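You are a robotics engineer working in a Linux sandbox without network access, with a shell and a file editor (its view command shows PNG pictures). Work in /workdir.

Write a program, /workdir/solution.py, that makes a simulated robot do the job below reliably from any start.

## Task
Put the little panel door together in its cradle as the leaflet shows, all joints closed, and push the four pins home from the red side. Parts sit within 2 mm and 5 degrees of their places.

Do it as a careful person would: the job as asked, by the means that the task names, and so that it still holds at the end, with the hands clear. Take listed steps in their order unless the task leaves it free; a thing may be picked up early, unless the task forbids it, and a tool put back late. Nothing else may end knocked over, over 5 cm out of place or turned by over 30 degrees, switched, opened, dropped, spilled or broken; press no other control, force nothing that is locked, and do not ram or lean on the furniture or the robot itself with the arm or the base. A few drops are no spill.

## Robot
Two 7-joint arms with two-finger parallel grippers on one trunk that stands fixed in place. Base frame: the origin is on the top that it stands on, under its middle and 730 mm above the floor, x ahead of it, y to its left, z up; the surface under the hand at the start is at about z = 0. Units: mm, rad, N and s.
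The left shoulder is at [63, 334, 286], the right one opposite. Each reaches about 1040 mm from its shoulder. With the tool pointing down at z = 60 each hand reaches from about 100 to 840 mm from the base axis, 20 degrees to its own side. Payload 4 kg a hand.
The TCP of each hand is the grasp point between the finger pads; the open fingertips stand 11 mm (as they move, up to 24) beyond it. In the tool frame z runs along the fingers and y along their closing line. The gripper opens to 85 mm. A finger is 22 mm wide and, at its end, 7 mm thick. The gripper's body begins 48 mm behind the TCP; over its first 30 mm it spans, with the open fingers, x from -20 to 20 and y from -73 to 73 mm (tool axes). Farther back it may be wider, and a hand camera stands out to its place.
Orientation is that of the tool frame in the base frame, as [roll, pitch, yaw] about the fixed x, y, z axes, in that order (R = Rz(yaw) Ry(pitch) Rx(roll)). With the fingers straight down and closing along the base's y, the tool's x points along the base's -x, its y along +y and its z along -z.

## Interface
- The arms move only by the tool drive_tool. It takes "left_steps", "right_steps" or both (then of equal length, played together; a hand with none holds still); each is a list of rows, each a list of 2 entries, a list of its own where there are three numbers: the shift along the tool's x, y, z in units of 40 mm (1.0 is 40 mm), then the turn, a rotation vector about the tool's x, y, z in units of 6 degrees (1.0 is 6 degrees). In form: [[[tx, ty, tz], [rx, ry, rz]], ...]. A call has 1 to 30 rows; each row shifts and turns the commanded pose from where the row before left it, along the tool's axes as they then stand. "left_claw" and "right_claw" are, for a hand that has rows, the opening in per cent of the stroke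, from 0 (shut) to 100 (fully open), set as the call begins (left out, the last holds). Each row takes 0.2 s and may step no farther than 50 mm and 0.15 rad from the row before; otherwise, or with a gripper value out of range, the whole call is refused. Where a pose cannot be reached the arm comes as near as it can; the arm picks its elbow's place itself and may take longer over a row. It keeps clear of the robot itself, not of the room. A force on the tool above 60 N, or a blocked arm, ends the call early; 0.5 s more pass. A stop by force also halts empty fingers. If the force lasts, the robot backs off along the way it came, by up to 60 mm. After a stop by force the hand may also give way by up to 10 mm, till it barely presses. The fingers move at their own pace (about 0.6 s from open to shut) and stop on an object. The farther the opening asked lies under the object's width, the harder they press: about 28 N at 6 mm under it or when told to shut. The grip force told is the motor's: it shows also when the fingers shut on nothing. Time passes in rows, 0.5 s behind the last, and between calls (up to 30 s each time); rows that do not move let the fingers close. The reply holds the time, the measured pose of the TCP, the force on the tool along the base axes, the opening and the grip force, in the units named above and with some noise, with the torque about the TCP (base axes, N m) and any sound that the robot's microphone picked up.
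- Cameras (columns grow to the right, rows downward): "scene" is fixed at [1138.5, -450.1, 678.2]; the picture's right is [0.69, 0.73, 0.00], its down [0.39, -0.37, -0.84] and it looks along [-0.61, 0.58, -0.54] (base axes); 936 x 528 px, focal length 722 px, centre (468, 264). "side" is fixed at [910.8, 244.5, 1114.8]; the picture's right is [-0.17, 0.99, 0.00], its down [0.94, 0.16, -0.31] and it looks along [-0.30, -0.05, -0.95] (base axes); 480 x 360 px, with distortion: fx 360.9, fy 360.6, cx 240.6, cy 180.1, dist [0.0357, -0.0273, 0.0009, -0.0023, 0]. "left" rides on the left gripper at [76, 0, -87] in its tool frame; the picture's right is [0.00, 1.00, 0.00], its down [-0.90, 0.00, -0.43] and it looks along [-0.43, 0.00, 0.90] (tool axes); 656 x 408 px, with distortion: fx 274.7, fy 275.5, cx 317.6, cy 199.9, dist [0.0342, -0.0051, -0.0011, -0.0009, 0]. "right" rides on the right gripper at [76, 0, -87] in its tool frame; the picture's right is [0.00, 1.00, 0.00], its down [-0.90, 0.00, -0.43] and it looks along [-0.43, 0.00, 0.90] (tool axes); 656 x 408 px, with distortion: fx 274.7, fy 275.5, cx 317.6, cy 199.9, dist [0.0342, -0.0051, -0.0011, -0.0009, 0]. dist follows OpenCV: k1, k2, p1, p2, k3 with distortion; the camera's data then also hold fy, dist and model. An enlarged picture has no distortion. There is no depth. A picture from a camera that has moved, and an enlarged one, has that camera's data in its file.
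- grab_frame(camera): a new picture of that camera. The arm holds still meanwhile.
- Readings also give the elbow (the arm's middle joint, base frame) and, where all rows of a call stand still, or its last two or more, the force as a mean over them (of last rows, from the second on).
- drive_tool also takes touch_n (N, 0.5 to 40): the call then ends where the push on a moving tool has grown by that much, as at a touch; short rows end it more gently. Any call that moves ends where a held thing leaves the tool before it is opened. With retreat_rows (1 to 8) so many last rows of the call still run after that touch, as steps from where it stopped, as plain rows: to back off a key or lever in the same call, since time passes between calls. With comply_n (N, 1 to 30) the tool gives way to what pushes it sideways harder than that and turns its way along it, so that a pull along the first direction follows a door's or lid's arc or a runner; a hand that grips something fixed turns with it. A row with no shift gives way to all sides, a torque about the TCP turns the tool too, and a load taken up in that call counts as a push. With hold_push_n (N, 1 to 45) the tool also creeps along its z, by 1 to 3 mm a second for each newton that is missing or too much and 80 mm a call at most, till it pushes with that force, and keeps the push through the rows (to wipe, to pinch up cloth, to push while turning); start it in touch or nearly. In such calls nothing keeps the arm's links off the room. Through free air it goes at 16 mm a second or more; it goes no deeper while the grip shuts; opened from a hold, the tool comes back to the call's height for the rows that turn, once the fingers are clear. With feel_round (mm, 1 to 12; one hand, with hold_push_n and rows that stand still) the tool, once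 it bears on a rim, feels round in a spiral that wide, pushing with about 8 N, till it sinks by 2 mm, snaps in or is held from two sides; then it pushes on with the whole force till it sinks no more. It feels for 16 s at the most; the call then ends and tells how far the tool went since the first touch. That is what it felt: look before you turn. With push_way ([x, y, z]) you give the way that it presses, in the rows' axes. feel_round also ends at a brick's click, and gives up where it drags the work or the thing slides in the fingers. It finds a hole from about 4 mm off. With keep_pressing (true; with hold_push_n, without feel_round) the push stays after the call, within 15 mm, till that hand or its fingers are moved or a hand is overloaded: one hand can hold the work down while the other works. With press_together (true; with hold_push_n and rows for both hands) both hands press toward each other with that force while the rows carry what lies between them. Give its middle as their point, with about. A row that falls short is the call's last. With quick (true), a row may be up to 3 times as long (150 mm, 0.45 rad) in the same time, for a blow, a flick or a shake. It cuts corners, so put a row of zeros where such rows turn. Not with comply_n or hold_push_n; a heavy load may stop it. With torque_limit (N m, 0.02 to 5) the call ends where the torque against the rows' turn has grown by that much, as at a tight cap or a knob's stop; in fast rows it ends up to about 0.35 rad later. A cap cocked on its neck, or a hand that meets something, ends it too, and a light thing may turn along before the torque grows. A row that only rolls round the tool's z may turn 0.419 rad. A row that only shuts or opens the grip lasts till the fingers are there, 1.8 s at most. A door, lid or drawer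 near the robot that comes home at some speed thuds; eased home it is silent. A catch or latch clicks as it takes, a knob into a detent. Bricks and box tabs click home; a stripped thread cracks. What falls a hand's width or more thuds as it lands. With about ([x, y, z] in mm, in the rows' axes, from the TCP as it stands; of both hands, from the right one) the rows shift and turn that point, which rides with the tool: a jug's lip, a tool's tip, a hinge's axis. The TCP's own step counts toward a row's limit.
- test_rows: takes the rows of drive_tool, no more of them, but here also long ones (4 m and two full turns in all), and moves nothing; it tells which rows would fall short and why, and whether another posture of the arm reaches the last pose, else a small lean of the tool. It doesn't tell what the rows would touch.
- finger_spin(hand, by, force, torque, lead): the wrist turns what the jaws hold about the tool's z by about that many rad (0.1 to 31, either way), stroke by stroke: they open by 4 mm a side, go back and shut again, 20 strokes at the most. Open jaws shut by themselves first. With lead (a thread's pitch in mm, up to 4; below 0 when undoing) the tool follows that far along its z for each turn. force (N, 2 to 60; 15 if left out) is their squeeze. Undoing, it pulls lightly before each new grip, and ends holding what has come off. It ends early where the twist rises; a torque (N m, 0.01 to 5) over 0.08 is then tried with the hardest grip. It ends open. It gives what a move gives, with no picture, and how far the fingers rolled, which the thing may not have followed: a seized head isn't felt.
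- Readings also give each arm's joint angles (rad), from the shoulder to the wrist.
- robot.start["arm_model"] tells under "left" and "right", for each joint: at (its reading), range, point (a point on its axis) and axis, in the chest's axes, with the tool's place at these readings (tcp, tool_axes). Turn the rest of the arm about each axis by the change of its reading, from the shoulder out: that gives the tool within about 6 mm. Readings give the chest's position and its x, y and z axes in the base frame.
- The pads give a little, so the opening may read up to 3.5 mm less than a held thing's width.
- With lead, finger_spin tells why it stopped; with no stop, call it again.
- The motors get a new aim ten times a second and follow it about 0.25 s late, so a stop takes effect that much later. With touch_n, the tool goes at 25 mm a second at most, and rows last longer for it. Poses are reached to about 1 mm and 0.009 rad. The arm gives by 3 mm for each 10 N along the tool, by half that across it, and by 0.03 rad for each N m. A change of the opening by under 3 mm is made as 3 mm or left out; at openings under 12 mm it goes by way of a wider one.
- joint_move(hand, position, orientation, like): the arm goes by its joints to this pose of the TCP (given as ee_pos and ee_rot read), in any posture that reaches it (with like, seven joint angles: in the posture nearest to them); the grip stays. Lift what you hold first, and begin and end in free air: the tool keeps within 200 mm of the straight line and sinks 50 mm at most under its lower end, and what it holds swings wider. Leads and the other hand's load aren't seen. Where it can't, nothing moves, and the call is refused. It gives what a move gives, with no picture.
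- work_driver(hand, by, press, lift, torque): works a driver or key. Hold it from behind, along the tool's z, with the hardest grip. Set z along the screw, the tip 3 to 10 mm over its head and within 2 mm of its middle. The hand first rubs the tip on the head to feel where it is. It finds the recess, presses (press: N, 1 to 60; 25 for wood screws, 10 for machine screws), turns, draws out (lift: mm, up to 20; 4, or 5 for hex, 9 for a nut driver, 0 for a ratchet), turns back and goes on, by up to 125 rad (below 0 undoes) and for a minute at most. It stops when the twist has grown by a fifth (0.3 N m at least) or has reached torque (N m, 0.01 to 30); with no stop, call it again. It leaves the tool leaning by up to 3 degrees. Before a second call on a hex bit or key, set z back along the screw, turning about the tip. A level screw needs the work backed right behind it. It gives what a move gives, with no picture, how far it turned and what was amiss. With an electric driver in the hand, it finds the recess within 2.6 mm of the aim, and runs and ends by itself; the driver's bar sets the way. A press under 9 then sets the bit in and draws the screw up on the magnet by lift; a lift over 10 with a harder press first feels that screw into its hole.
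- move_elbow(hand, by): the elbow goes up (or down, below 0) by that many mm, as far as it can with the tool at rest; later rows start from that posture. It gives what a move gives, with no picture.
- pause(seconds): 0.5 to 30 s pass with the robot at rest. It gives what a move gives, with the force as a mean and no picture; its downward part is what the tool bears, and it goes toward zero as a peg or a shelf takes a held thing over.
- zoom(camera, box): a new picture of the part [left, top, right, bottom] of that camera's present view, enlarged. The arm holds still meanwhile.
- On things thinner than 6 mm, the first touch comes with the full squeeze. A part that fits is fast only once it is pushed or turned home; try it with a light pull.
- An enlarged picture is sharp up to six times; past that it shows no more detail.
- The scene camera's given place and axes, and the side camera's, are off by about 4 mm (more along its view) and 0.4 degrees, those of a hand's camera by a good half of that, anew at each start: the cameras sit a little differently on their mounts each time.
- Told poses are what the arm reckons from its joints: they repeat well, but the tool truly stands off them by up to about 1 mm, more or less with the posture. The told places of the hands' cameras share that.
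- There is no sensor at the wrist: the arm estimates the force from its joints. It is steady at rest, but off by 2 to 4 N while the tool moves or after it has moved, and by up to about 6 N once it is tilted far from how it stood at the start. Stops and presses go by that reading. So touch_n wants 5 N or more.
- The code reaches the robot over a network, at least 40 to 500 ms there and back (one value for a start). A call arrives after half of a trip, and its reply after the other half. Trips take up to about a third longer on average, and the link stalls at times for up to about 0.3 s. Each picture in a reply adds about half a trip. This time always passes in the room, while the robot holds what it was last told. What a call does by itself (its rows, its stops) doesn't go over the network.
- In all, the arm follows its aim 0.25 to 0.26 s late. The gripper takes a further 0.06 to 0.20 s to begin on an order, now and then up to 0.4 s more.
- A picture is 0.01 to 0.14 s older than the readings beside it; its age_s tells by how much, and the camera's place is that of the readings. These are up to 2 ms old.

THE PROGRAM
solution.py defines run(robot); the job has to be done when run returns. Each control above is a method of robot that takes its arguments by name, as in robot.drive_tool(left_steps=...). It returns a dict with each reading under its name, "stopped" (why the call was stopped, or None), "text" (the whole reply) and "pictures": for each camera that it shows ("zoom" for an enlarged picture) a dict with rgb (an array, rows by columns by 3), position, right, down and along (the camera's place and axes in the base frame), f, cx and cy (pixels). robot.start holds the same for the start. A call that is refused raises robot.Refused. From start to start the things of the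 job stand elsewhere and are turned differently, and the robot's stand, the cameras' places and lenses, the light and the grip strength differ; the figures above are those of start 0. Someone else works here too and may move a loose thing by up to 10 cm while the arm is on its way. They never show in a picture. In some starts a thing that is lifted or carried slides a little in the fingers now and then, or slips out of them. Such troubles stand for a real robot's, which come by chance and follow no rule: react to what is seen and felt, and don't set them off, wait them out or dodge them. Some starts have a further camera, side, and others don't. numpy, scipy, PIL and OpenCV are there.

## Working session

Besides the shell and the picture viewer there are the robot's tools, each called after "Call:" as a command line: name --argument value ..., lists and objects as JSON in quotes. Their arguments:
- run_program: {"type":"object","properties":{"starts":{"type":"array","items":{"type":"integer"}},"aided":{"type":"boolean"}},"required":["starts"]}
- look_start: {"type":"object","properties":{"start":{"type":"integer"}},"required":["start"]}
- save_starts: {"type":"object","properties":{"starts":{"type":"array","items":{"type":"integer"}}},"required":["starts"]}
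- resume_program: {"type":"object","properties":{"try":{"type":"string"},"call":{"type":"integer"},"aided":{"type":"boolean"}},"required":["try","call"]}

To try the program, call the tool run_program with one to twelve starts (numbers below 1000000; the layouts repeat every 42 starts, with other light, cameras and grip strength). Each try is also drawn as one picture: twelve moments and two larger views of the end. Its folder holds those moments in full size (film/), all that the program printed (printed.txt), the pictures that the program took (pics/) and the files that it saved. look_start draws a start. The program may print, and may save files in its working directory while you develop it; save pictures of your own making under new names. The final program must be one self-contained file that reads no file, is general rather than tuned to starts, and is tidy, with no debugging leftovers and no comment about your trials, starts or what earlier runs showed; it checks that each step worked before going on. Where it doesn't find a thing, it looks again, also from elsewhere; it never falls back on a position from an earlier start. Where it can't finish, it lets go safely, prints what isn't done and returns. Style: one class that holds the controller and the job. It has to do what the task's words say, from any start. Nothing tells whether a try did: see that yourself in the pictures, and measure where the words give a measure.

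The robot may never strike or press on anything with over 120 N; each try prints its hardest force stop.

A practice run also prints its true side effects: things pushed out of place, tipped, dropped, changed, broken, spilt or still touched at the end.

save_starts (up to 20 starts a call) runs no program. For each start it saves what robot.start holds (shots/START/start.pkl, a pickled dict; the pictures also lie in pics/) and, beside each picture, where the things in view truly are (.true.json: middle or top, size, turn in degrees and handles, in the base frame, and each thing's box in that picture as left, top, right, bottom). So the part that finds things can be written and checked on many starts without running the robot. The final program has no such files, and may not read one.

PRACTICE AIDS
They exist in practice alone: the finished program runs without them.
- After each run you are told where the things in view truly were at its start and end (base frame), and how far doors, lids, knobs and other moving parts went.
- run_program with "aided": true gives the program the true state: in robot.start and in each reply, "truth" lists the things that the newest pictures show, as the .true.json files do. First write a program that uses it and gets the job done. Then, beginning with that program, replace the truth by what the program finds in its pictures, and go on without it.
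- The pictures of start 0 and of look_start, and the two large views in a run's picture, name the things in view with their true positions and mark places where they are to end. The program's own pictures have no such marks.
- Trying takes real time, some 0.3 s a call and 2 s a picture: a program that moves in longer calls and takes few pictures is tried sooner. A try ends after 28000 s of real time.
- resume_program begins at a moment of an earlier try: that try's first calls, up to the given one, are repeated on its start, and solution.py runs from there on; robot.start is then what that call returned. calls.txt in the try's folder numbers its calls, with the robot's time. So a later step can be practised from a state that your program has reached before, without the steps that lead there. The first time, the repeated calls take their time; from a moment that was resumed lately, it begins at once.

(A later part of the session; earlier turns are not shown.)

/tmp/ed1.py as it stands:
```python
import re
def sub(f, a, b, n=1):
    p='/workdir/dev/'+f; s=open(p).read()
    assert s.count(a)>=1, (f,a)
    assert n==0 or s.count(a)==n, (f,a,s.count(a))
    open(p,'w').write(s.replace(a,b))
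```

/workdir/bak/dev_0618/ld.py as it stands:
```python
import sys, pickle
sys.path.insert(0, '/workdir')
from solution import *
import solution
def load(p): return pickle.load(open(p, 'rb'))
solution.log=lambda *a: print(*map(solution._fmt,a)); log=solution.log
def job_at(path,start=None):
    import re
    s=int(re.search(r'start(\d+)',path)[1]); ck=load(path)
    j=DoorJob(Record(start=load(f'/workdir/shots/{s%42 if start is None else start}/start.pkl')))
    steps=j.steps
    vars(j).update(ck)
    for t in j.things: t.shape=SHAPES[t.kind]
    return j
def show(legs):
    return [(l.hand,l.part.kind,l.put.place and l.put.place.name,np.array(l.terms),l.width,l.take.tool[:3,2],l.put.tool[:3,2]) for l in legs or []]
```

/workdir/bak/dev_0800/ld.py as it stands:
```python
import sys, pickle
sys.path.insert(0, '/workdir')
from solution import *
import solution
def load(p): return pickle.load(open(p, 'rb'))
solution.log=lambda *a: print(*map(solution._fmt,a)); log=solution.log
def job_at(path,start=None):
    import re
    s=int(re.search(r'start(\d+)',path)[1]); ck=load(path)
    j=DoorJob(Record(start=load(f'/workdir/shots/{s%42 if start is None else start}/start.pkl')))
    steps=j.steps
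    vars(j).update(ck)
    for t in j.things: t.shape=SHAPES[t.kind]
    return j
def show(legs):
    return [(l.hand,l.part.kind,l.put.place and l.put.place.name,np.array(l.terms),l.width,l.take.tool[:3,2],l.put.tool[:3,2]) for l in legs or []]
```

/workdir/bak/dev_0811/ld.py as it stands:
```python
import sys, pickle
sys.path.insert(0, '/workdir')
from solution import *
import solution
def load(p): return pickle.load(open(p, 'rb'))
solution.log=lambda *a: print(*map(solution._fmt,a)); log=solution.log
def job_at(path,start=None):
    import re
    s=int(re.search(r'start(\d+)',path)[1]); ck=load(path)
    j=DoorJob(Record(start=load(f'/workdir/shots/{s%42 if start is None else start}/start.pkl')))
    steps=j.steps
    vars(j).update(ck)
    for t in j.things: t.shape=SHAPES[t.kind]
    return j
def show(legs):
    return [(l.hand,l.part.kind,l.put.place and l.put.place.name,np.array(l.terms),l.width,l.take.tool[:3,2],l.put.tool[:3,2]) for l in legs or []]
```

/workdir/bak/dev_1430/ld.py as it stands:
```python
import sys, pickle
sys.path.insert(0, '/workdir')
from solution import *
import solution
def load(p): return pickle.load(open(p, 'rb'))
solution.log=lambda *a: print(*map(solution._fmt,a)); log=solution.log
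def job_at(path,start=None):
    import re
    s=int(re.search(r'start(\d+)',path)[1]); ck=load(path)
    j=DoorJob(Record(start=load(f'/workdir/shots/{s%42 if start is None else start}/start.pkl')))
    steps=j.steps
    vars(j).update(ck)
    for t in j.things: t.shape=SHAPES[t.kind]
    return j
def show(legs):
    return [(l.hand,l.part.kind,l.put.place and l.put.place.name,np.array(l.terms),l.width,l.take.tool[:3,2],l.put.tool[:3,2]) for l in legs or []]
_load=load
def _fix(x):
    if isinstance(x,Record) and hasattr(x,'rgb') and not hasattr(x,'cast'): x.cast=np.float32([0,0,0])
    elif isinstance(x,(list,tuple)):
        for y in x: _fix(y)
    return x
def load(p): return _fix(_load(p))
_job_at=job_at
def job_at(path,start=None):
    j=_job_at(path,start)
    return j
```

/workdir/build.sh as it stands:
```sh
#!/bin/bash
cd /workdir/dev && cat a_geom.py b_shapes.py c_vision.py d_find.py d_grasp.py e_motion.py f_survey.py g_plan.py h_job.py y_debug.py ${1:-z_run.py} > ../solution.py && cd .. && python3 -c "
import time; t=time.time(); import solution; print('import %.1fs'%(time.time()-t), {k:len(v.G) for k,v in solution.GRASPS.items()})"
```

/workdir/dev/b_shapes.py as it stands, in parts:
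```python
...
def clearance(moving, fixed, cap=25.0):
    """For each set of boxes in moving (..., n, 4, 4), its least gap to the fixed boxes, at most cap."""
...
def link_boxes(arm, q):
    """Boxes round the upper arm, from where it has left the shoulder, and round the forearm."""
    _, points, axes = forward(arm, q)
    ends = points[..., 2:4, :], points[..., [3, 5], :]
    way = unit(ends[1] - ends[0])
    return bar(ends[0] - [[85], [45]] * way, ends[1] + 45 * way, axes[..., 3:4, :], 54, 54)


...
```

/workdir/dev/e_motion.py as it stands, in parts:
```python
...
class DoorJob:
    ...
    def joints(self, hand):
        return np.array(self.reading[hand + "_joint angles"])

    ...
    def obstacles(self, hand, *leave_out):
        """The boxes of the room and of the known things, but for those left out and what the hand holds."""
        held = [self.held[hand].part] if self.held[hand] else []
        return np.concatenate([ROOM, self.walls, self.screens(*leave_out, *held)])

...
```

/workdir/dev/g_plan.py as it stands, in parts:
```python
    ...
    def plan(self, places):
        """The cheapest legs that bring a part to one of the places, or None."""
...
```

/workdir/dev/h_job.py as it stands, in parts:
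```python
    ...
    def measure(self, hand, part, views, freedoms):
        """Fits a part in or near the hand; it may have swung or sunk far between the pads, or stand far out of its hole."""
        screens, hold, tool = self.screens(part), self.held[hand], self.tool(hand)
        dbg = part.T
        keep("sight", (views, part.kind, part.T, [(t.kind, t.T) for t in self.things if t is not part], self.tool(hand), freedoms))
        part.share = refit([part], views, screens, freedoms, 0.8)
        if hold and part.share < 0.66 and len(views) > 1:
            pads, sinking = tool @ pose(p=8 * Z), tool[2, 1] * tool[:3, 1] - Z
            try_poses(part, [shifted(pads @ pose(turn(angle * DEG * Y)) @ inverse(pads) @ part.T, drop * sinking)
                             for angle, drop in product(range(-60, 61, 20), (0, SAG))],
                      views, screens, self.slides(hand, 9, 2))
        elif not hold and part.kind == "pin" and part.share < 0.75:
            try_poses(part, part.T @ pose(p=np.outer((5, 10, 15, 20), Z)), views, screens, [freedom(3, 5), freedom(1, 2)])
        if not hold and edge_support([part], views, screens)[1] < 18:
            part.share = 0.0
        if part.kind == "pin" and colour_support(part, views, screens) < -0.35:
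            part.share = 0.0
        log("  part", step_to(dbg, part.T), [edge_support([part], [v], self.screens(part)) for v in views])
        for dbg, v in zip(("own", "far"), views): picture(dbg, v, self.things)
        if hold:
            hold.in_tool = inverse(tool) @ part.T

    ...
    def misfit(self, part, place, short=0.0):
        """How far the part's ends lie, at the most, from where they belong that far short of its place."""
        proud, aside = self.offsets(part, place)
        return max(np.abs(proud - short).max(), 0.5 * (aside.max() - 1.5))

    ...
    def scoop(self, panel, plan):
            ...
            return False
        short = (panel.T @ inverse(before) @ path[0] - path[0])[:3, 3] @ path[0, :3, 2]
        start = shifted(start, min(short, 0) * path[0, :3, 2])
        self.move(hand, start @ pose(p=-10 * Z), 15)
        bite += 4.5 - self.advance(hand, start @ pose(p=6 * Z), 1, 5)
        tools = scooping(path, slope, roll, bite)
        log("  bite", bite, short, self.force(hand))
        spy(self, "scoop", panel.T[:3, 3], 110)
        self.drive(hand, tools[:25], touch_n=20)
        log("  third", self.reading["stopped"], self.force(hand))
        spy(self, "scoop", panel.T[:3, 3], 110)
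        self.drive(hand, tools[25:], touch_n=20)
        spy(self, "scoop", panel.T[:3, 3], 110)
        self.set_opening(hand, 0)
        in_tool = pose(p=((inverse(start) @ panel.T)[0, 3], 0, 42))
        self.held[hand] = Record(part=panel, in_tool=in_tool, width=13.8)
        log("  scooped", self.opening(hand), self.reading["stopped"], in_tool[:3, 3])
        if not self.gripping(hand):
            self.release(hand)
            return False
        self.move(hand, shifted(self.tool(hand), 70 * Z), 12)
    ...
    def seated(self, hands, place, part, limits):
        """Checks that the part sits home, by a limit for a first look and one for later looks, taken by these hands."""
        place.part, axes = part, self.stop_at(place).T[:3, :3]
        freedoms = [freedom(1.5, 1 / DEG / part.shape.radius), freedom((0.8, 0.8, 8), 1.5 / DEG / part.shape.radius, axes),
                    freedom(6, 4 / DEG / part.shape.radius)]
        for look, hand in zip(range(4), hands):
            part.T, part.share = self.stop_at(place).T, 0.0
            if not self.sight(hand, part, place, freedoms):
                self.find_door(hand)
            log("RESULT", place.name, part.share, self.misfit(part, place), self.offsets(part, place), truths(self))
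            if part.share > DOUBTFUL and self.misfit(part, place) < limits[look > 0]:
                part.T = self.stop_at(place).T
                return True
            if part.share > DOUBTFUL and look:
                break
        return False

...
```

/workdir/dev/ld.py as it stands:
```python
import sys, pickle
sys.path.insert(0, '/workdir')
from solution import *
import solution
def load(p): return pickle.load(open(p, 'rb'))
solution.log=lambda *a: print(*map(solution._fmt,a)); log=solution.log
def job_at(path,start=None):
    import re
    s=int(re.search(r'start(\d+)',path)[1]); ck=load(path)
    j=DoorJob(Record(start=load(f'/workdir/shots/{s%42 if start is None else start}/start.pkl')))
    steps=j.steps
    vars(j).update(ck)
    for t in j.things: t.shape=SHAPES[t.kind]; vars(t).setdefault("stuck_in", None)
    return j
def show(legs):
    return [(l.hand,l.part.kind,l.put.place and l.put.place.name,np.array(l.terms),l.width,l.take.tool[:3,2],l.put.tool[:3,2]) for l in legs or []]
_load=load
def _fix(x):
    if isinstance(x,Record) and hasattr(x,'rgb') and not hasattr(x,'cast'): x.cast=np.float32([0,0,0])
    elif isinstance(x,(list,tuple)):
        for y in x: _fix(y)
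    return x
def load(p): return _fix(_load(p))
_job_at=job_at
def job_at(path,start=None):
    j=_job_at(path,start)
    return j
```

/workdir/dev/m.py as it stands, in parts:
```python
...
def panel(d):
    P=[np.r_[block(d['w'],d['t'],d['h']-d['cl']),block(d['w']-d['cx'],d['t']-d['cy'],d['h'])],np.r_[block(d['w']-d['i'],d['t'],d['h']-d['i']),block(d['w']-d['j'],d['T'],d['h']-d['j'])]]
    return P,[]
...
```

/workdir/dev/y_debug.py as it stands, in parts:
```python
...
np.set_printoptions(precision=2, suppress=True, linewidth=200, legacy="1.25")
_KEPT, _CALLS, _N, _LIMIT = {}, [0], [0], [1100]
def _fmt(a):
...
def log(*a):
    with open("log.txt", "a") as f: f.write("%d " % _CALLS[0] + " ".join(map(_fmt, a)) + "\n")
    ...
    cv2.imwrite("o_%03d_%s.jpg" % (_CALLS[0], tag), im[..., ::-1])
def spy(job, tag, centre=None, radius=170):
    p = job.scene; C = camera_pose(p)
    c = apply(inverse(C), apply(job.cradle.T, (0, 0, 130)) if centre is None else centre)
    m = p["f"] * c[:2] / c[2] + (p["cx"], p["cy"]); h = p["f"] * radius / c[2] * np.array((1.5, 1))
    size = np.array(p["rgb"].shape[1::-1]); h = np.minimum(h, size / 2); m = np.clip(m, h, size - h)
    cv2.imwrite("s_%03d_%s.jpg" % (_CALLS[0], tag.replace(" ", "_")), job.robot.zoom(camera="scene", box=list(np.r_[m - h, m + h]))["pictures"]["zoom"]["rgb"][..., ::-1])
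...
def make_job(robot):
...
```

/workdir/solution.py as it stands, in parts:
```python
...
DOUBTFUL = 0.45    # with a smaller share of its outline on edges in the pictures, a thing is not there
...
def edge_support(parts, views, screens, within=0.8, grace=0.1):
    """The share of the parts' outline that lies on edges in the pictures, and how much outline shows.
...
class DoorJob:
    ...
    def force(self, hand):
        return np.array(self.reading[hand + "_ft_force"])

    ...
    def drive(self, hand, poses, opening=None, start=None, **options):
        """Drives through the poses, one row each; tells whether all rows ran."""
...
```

```bash
cd /workdir; grep -E "^(49[0-9]|5[01][0-9]) " runs/034_start52/log.txt | grep -E "RESULT|PRESS|depth|TRUTH" | cut -c1-260; grep -nE "SLIPPED|PLAN.*panel|TRUTH-OFF|FAILED|closed" runs/037_start52/log.txt | cut -c1-220 | tail -22
```

```text
492   depth 21.74 nominal 21.77 0.77 st[0,0,57]/0 st[0,0,211]/180 pi[118,-35,61]/89 pi[-116,-11,63]/92 ra[117,0,134]/
493 TRUTH-OFF drawbore pin [643.0 248.0 47.0] -127.00 90 28.39
496 RESULT second lower pin 0.00 7.21 ([1.4 -0.3] [4.1 15.9]) st[0,0,57]/0 st[0,0,211]/180 pi[122,-36,47]/90 pi[-116,-11,63]/92 ra[118,0,134]/180 ra[0,0,134]/180 ra[-117,0,134]/180 pa[58,0,134]/0 pa[-57,0,134]/0
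499 RESULT second lower pin 0.49 7.55 ([7.6 7.4] [4.6 4.8]) st[0,0,57]/0 st[0,-1,211]/180 pi[122,-36,47]/90 pi[-116,-11,63]/92 ra[117,0,134]/180 ra[0,0,134]/180 ra[-117,0,134]/180 pa[58,-1,134]/0 pa[-58,-1,134]/0
499 PRESS second lower pin right 7.48 [inf inf inf inf 3.7 4.2 0.5 inf 0.8 inf inf inf] [0.0 0.8 -0.6]
510 RESULT second lower pin 0.59 16.36 ([16.4 16.3] [0.2 2.3]) st[0,0,57]/0 st[0,0,211]/180 pi[122,-36,47]/90 pi[-116,-11,63]/92 ra[117,0,134]/180 ra[0,0,134]/180 ra[-117,0,134]/180 pa[58,-1,134]/0 pa[-58,0,134]/0
513 RESULT second lower pin 0.73 8.88 ([1.7 0.3] [9.8 19.3]) st[0,0,57]/0 st[0,-1,211]/180 pi[122,-36,47]/90 pi[-116,-11,63]/92 ra[117,0,134]/180 ra[0,0,134]/180 ra[-117,0,134]/180 pa[58,-1,134]/0 pa[-58,-1,134]/0
77:141 closed [0.1 -0.1 -0.4][0.4 0.1 -0.1] 36.10 [0.1 3.1 -0.3]
108:180 closed [-1.3 -0.2 -0.4][0.0 -0.1 0.1] 36.10 [0.4 -0.1 1.1]
118:205 closed [-0.4 -0.7 0.4][-0.1 0.2 -0.1] 36.10 [1.2 2.7 -0.3]
120:206 FAILED end rail
121:206 SLIPPED end rail [485.4 -27.6 52.7] 0.00
122:207 TRUTH-OFF oak end rail [485.0 -28.0 18.0] 119.00 90 34.73
135:238 closed [-0.1 -0.2 0.7][-0.1 -0.0 -0.0] 36.10 [0.7 2.9 -0.9]
167:286 closed [0.0 0.5 0.6][-0.0 -0.1 -0.1] 19.60 [2.3 -0.8 2.5]
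177:314 closed [-0.7 -0.4 -0.5][-0.0 0.2 0.0] 38.40 [-0.6 3.5 -0.1]
203:343 PLAN first panel ((left first panel [0.0 0.0 0.0] 13.80 [-0.0 -0.0 -1.0] [0.0 0.0 -1.0])) 0.80 634.10
208:355 closed [-0.2 -0.0 -0.2][0.1 0.1 -0.2] 14.00 [2.0 0.4 1.1]
210:356 FAILED panel
211:356 SLIPPED panel [577.5 527.1 145.4] 0.00
212:357 TRUTH-OFF raised walnut panel [578.0 527.0 78.0] 86.00 0 67.41
218:370 PLAN first panel ((left first panel [0.0 0.0 0.0] 13.80 [0.0 -0.0 -1.0] [0.0 0.0 -1.0])) 0.80 681.40
223:381 closed [-0.2 0.7 0.3][0.1 0.0 0.3] 14.00 [1.2 -0.1 1.4]
245:402 PLAN second panel ((left second panel [0.0 0.0 0.0] 13.80 [0.0 0.0 -1.0] [-0.0 0.0 -1.0])) 0.80 732.10
250:414 closed [-0.2 -0.3 0.0][0.1 0.1 0.3] 14.00 [1.1 0.0 0.5]
253:416 FAILED panel
254:416 SLIPPED panel [576.3 327.2 283.8] 0.00
255:417 TRUTH-OFF raised walnut panel [754.0 806.0 -720.0] -49.00 88 999
256:418 TRUTH-OFF raised walnut panel [754.0 807.0 -723.0] -50.00 90 999
```

```bash
cd /workdir; cat > /tmp/e.py <<'E'
exec(open('/tmp/ed1.py').read())
sub('h_job.py','edge_support([part], views, screens)[1] < 18','edge_support([part], views, screens)[1] < 25')
sub('h_job.py','if part.share > DOUBTFUL and self.misfit(part, place) < limits[look > 0]:','if part.share > (DOUBTFUL if look else 0.6) and self.misfit(part, place) < limits[look > 0]:')
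sub('h_job.py','''        self.drive(hand, tools[:25], touch_n=20)
        log("  third", self.reading["stopped"], self.force(hand))
        spy(self, "scoop", panel.T[:3, 3], 110)
        self.drive(hand, tools[25:], touch_n=20)
''','''        self.drive(hand, tools, touch_n=20)
''')
sub('y_debug.py','''def spy(job, tag, centre=None, radius=170):
''','''def spy(job, tag, centre=None, radius=170):
    if not _TRUTH: return
''')
sub('y_debug.py','[0], [0], [1100]','[0], [0], [1300]')
E
python3 /tmp/e.py; cat dev/z_run.py; grep -h "RESULT" runs/037_start*/log.txt | awk '{for(i=3;i<8;i++) if($i ~ /^[01]\.[0-9][0-9]$/){print $(i-1), $i; break}}' | awk '$2<0.66' | sort | uniq -c | head -30; ./build.sh; python3 -m pyflakes solution.py 2>&1 | head
```

```text
def run(robot):
    job, resumed = make_job(robot)
    job.run()
    job.look("left", job.cradle.T[:3, 3] + 120 * Z, 200, 400); log("END", job.reading["time"], truths(job)); job.park("left"); spy(job, "end")
      1 panel 0.00
      1 panel 0.31
      1 panel 0.34
      1 panel 0.36
      1 panel 0.37
      1 panel 0.38
      1 panel 0.41
      1 panel 0.42
      1 panel 0.57
      1 panel 0.61
      1 panel 0.62
      2 panel 0.64
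      2 panel 0.65
     16 pin 0.00
      1 pin 0.49
      1 pin 0.64
      1 rail 0.64
import 1.3s {'stile': 752, 'end rail': 1092, 'centre rail': 546, 'panel': 104, 'pin': 710}
python3.13: No module named pyflakes
```

```bash
cd /workdir; grep -E "RESULT.*panel 0\.[0-6]" runs/037_start*/log.txt | cut -c1-250
```

```text
runs/037_start52/log.txt:402 RESULT first panel 0.66 0.12 ([0.1 0.1] [0.6 0.2]) st[0,0,57]/0 ra[117,0,134]/180 ra[0,0,134]/180 ra[-118,0,134]/180 pa[-58,-1,134]/0
runs/037_start52/log.txt:420 RESULT second panel 0.41 0.00 ([-0.0 -0.0] [0.0 0.0]) st[0,0,57]/0 ra[117,-1,134]/180 ra[0,0,134]/180 ra[-118,0,134]/180 pa[-58,-1,134]/0
runs/037_start52/log.txt:423 RESULT second panel 0.34 0.00 ([0.0 0.0] [0.0 0.0]) st[0,0,57]/0 ra[117,0,134]/180 ra[0,0,134]/180 ra[-117,0,134]/180 pa[-58,-1,134]/0
runs/037_start52/log.txt:426 RESULT second panel 0.42 0.00 ([-0.0 -0.0] [0.0 0.0]) st[0,0,57]/0 ra[117,0,134]/180 ra[0,0,134]/180 ra[-118,0,134]/180 pa[-58,-1,134]/0
runs/037_start52/log.txt:429 RESULT second panel 0.31 0.00 ([0.0 0.0] [0.0 0.0]) st[0,0,57]/0 ra[117,0,134]/180 ra[0,0,134]/180 ra[-117,0,134]/180 pa[-58,-1,134]/0
runs/037_start57/log.txt:353 RESULT second panel 0.66 0.77 ([0.8 0.8] [0.9 0.7]) st[0,0,57]/0 ra[118,1,134]/180 ra[0,0,134]/0 ra[-117,0,134]/0 pa[58,1,134]/0 pa[-60,0,134]/0
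runs/037_start65/log.txt:286 RESULT first panel 0.67 0.40 ([0.4 0.4] [0.4 0.1]) st[0,0,57]/0 ra[117,0,134]/180 ra[0,0,134]/0 ra[-117,0,134]/180 pa[-58,0,134]/0
runs/037_start65/log.txt:317 RESULT second panel 0.68 0.25 ([0.3 0.3] [1.1 0.9]) st[0,0,57]/0 ra[117,0,134]/180 ra[0,0,134]/0 ra[-117,0,134]/180 pa[58,0,134]/0 pa[-58,0,134]/0
runs/037_start68/log.txt:276 RESULT second panel 0.68 0.09 ([-0.1 -0.1] [0.7 0.7]) st[0,0,57]/0 ra[-117,0,134]/180 ra[0,-1,134]/180 ra[117,0,134]/0 pa[59,0,134]/0
runs/037_start68/log.txt:308 RESULT first panel 0.61 0.27 ([-0.3 -0.3] [0.2 0.1]) st[0,0,57]/0 ra[-117,-1,134]/180 ra[0,0,134]/180 ra[117,-1,134]/0 pa[-59,0,134]/0 pa[58,-1,134]/0
runs/037_start85/log.txt:292 RESULT first panel 0.64 1.69 ([-1.7 -1.7] [1.3 0.5]) st[0,0,57]/0 ra[118,0,134]/0 ra[1,0,134]/180 ra[-117,1,134]/0 pa[-57,1,134]/0
runs/037_start85/log.txt:295 RESULT first panel 0.57 0.86 ([-0.9 -0.9] [1.5 1.9]) st[0,0,57]/0 ra[117,-1,134]/0 ra[1,0,134]/180 ra[-117,0,134]/0 pa[-57,0,134]/0
runs/037_start85/log.txt:327 RESULT second panel 0.62 0.13 ([0.1 0.1] [0.6 0.8]) st[1,0,57]/0 ra[118,0,133]/0 ra[2,0,134]/180 ra[-116,0,135]/0 pa[61,1,134]/0 pa[-56,0,134]/0
runs/037_start87/log.txt:372 RESULT second panel 0.68 0.14 ([-0.1 -0.1] [0.3 0.3]) st[0,0,57]/0 ra[117,1,134]/180 ra[0,0,134]/180 ra[-117,0,134]/0 pa[59,1,134]/0 pa[-58,1,134]/0
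runs/037_start89/log.txt:405 RESULT first panel 0.65 0.16 ([0.2 0.2] [1.2 1.0]) st[0,0,57]/0 ra[117,-1,134]/0 ra[0,0,134]/180 ra[-117,0,134]/0 pa[-59,0,134]/0
runs/037_start89/log.txt:435 RESULT second panel 0.64 0.14 ([0.1 0.1] [0.4 0.3]) st[0,0,57]/0 ra[117,-1,134]/0 ra[0,0,134]/180 ra[-117,0,134]/0 pa[59,-1,134]/0 pa[-59,0,134]/0
runs/037_start91/log.txt:280 RESULT first panel 0.00 0.00 ([0.0 0.0] [0.0 0.0]) st[0,0,57]/0 ra[117,0,134]/180 ra[0,0,134]/0 ra[-117,0,134]/180
runs/037_start91/log.txt:283 RESULT first panel 0.37 0.00 ([0.0 0.0] [0.0 0.0]) st[0,0,57]/0 ra[117,-1,134]/180 ra[0,-1,134]/0 ra[-117,0,134]/180
runs/037_start91/log.txt:287 RESULT first panel 0.36 0.00 ([0.0 0.0] [0.0 0.0]) st[0,0,57]/0 ra[117,0,134]/180 ra[1,0,134]/0 ra[-116,0,134]/180
runs/037_start91/log.txt:290 RESULT first panel 0.38 0.00 ([-0.0 -0.0] [0.0 0.0]) st[0,0,57]/0 ra[118,0,133]/180 ra[1,-1,134]/0 ra[-116,-1,135]/180
runs/037_start91/log.txt:334 RESULT first panel 0.68 0.72 ([0.1 0.1] [2.9 0.4]) st[0,0,57]/0 ra[117,-1,134]/180 ra[0,0,134]/0 ra[-117,0,134]/180 pa[-59,-1,134]/0
runs/037_start91/log.txt:440 RESULT second panel 0.69 0.81 ([0.1 0.1] [3.1 0.5]) st[0,0,57]/0 ra[117,-1,134]/180 ra[0,0,134]/0 ra[-116,0,134]/180 pa[-59,0,134]/0 pa[58,0,134]/0
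runs/037_start96/log.txt:365 RESULT first panel 0.69 0.60 ([-0.6 -0.6] [2.1 1.4]) st[0,0,57]/0 ra[-117,0,134]/180 ra[0,0,134]/180 ra[117,1,134]/180 pa[-59,0,134]/0
runs/037_start96/log.txt:398 RESULT second panel 0.67 0.24 ([-0.2 -0.2] [1.3 0.5]) st[0,0,57]/0 ra[-117,0,134]/180 ra[0,0,134]/180 ra[118,0,134]/180 pa[60,1,134]/0 pa[-59,0,134]/0
runs/037_start98/log.txt:377 RESULT first panel 0.65 0.04 ([0.0 0.0] [0.2 0.2]) st[0,0,57]/0 ra[118,0,134]/180 ra[1,0,134]/180 ra[-116,0,134]/180 pa[-57,0,134]/0
runs/037_start98/log.txt:408 RESULT second panel 0.67 0.12 ([0.1 0.1] [1.4 0.2]) st[0,0,57]/0 ra[117,-1,134]/180 ra[1,-1,134]/180 ra[-116,0,134]/180 pa[59,-1,134]/0 pa[-57,-1,134]/0
```

```bash
cd /workdir; cat > dev/z_run.py <<'E'
def run(robot):
    job, resumed = make_job(robot)
    job.run()
    log("END", job.reading["time"])
E
./build.sh; cp -r dev bak/dev_1735; python3 - <<'E'
exec(open('/workdir/dev/ld.py').read())
j=job_at('/workdir/runs/037_start98/ck_279.pkl')
print(link_boxes(j.arms['left'],j.joints('left')).round(1))
print(show(j.plan([p for p in j.steps[1] if not p.part])))
j=job_at('/workdir/runs/037_start98/ck_281.pkl')
print(clearance(link_boxes(j.arms['left'],j.joints('left')),j.obstacles('left')))
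E
```

```text
import 1.3s {'stile': 752, 'end rail': 1092, 'centre rail': 546, 'panel': 104, 'pin': 710}
[[[  0.5  -0.2   0.9 309.3]
  [  0.1   1.    0.2 401.1]
  [ -0.9   0.    0.5 428.2]
  [ 54.   54.  170.2   1. ]]

 [[ -0.1  -0.2   1.  568.5]
  [ -0.    1.    0.2 458.9]
  [ -1.    0.   -0.1 467.4]
  [ 54.   54.  202.2   1. ]]]
[('left', 'end rail', None, array([0.09, 1.07, 1.11]), 36.0, array([-0.04,  0.14, -0.99]), array([ 0.,  0., -1.])), ('left', 'end rail', 'second end rail', array([0.03, 1.7 , 0.97]), 36.0, array([ 0.87, -0.02, -0.5 ]), array([ 0.5 ,  0.  , -0.87]))]
-13.97724372233708
```

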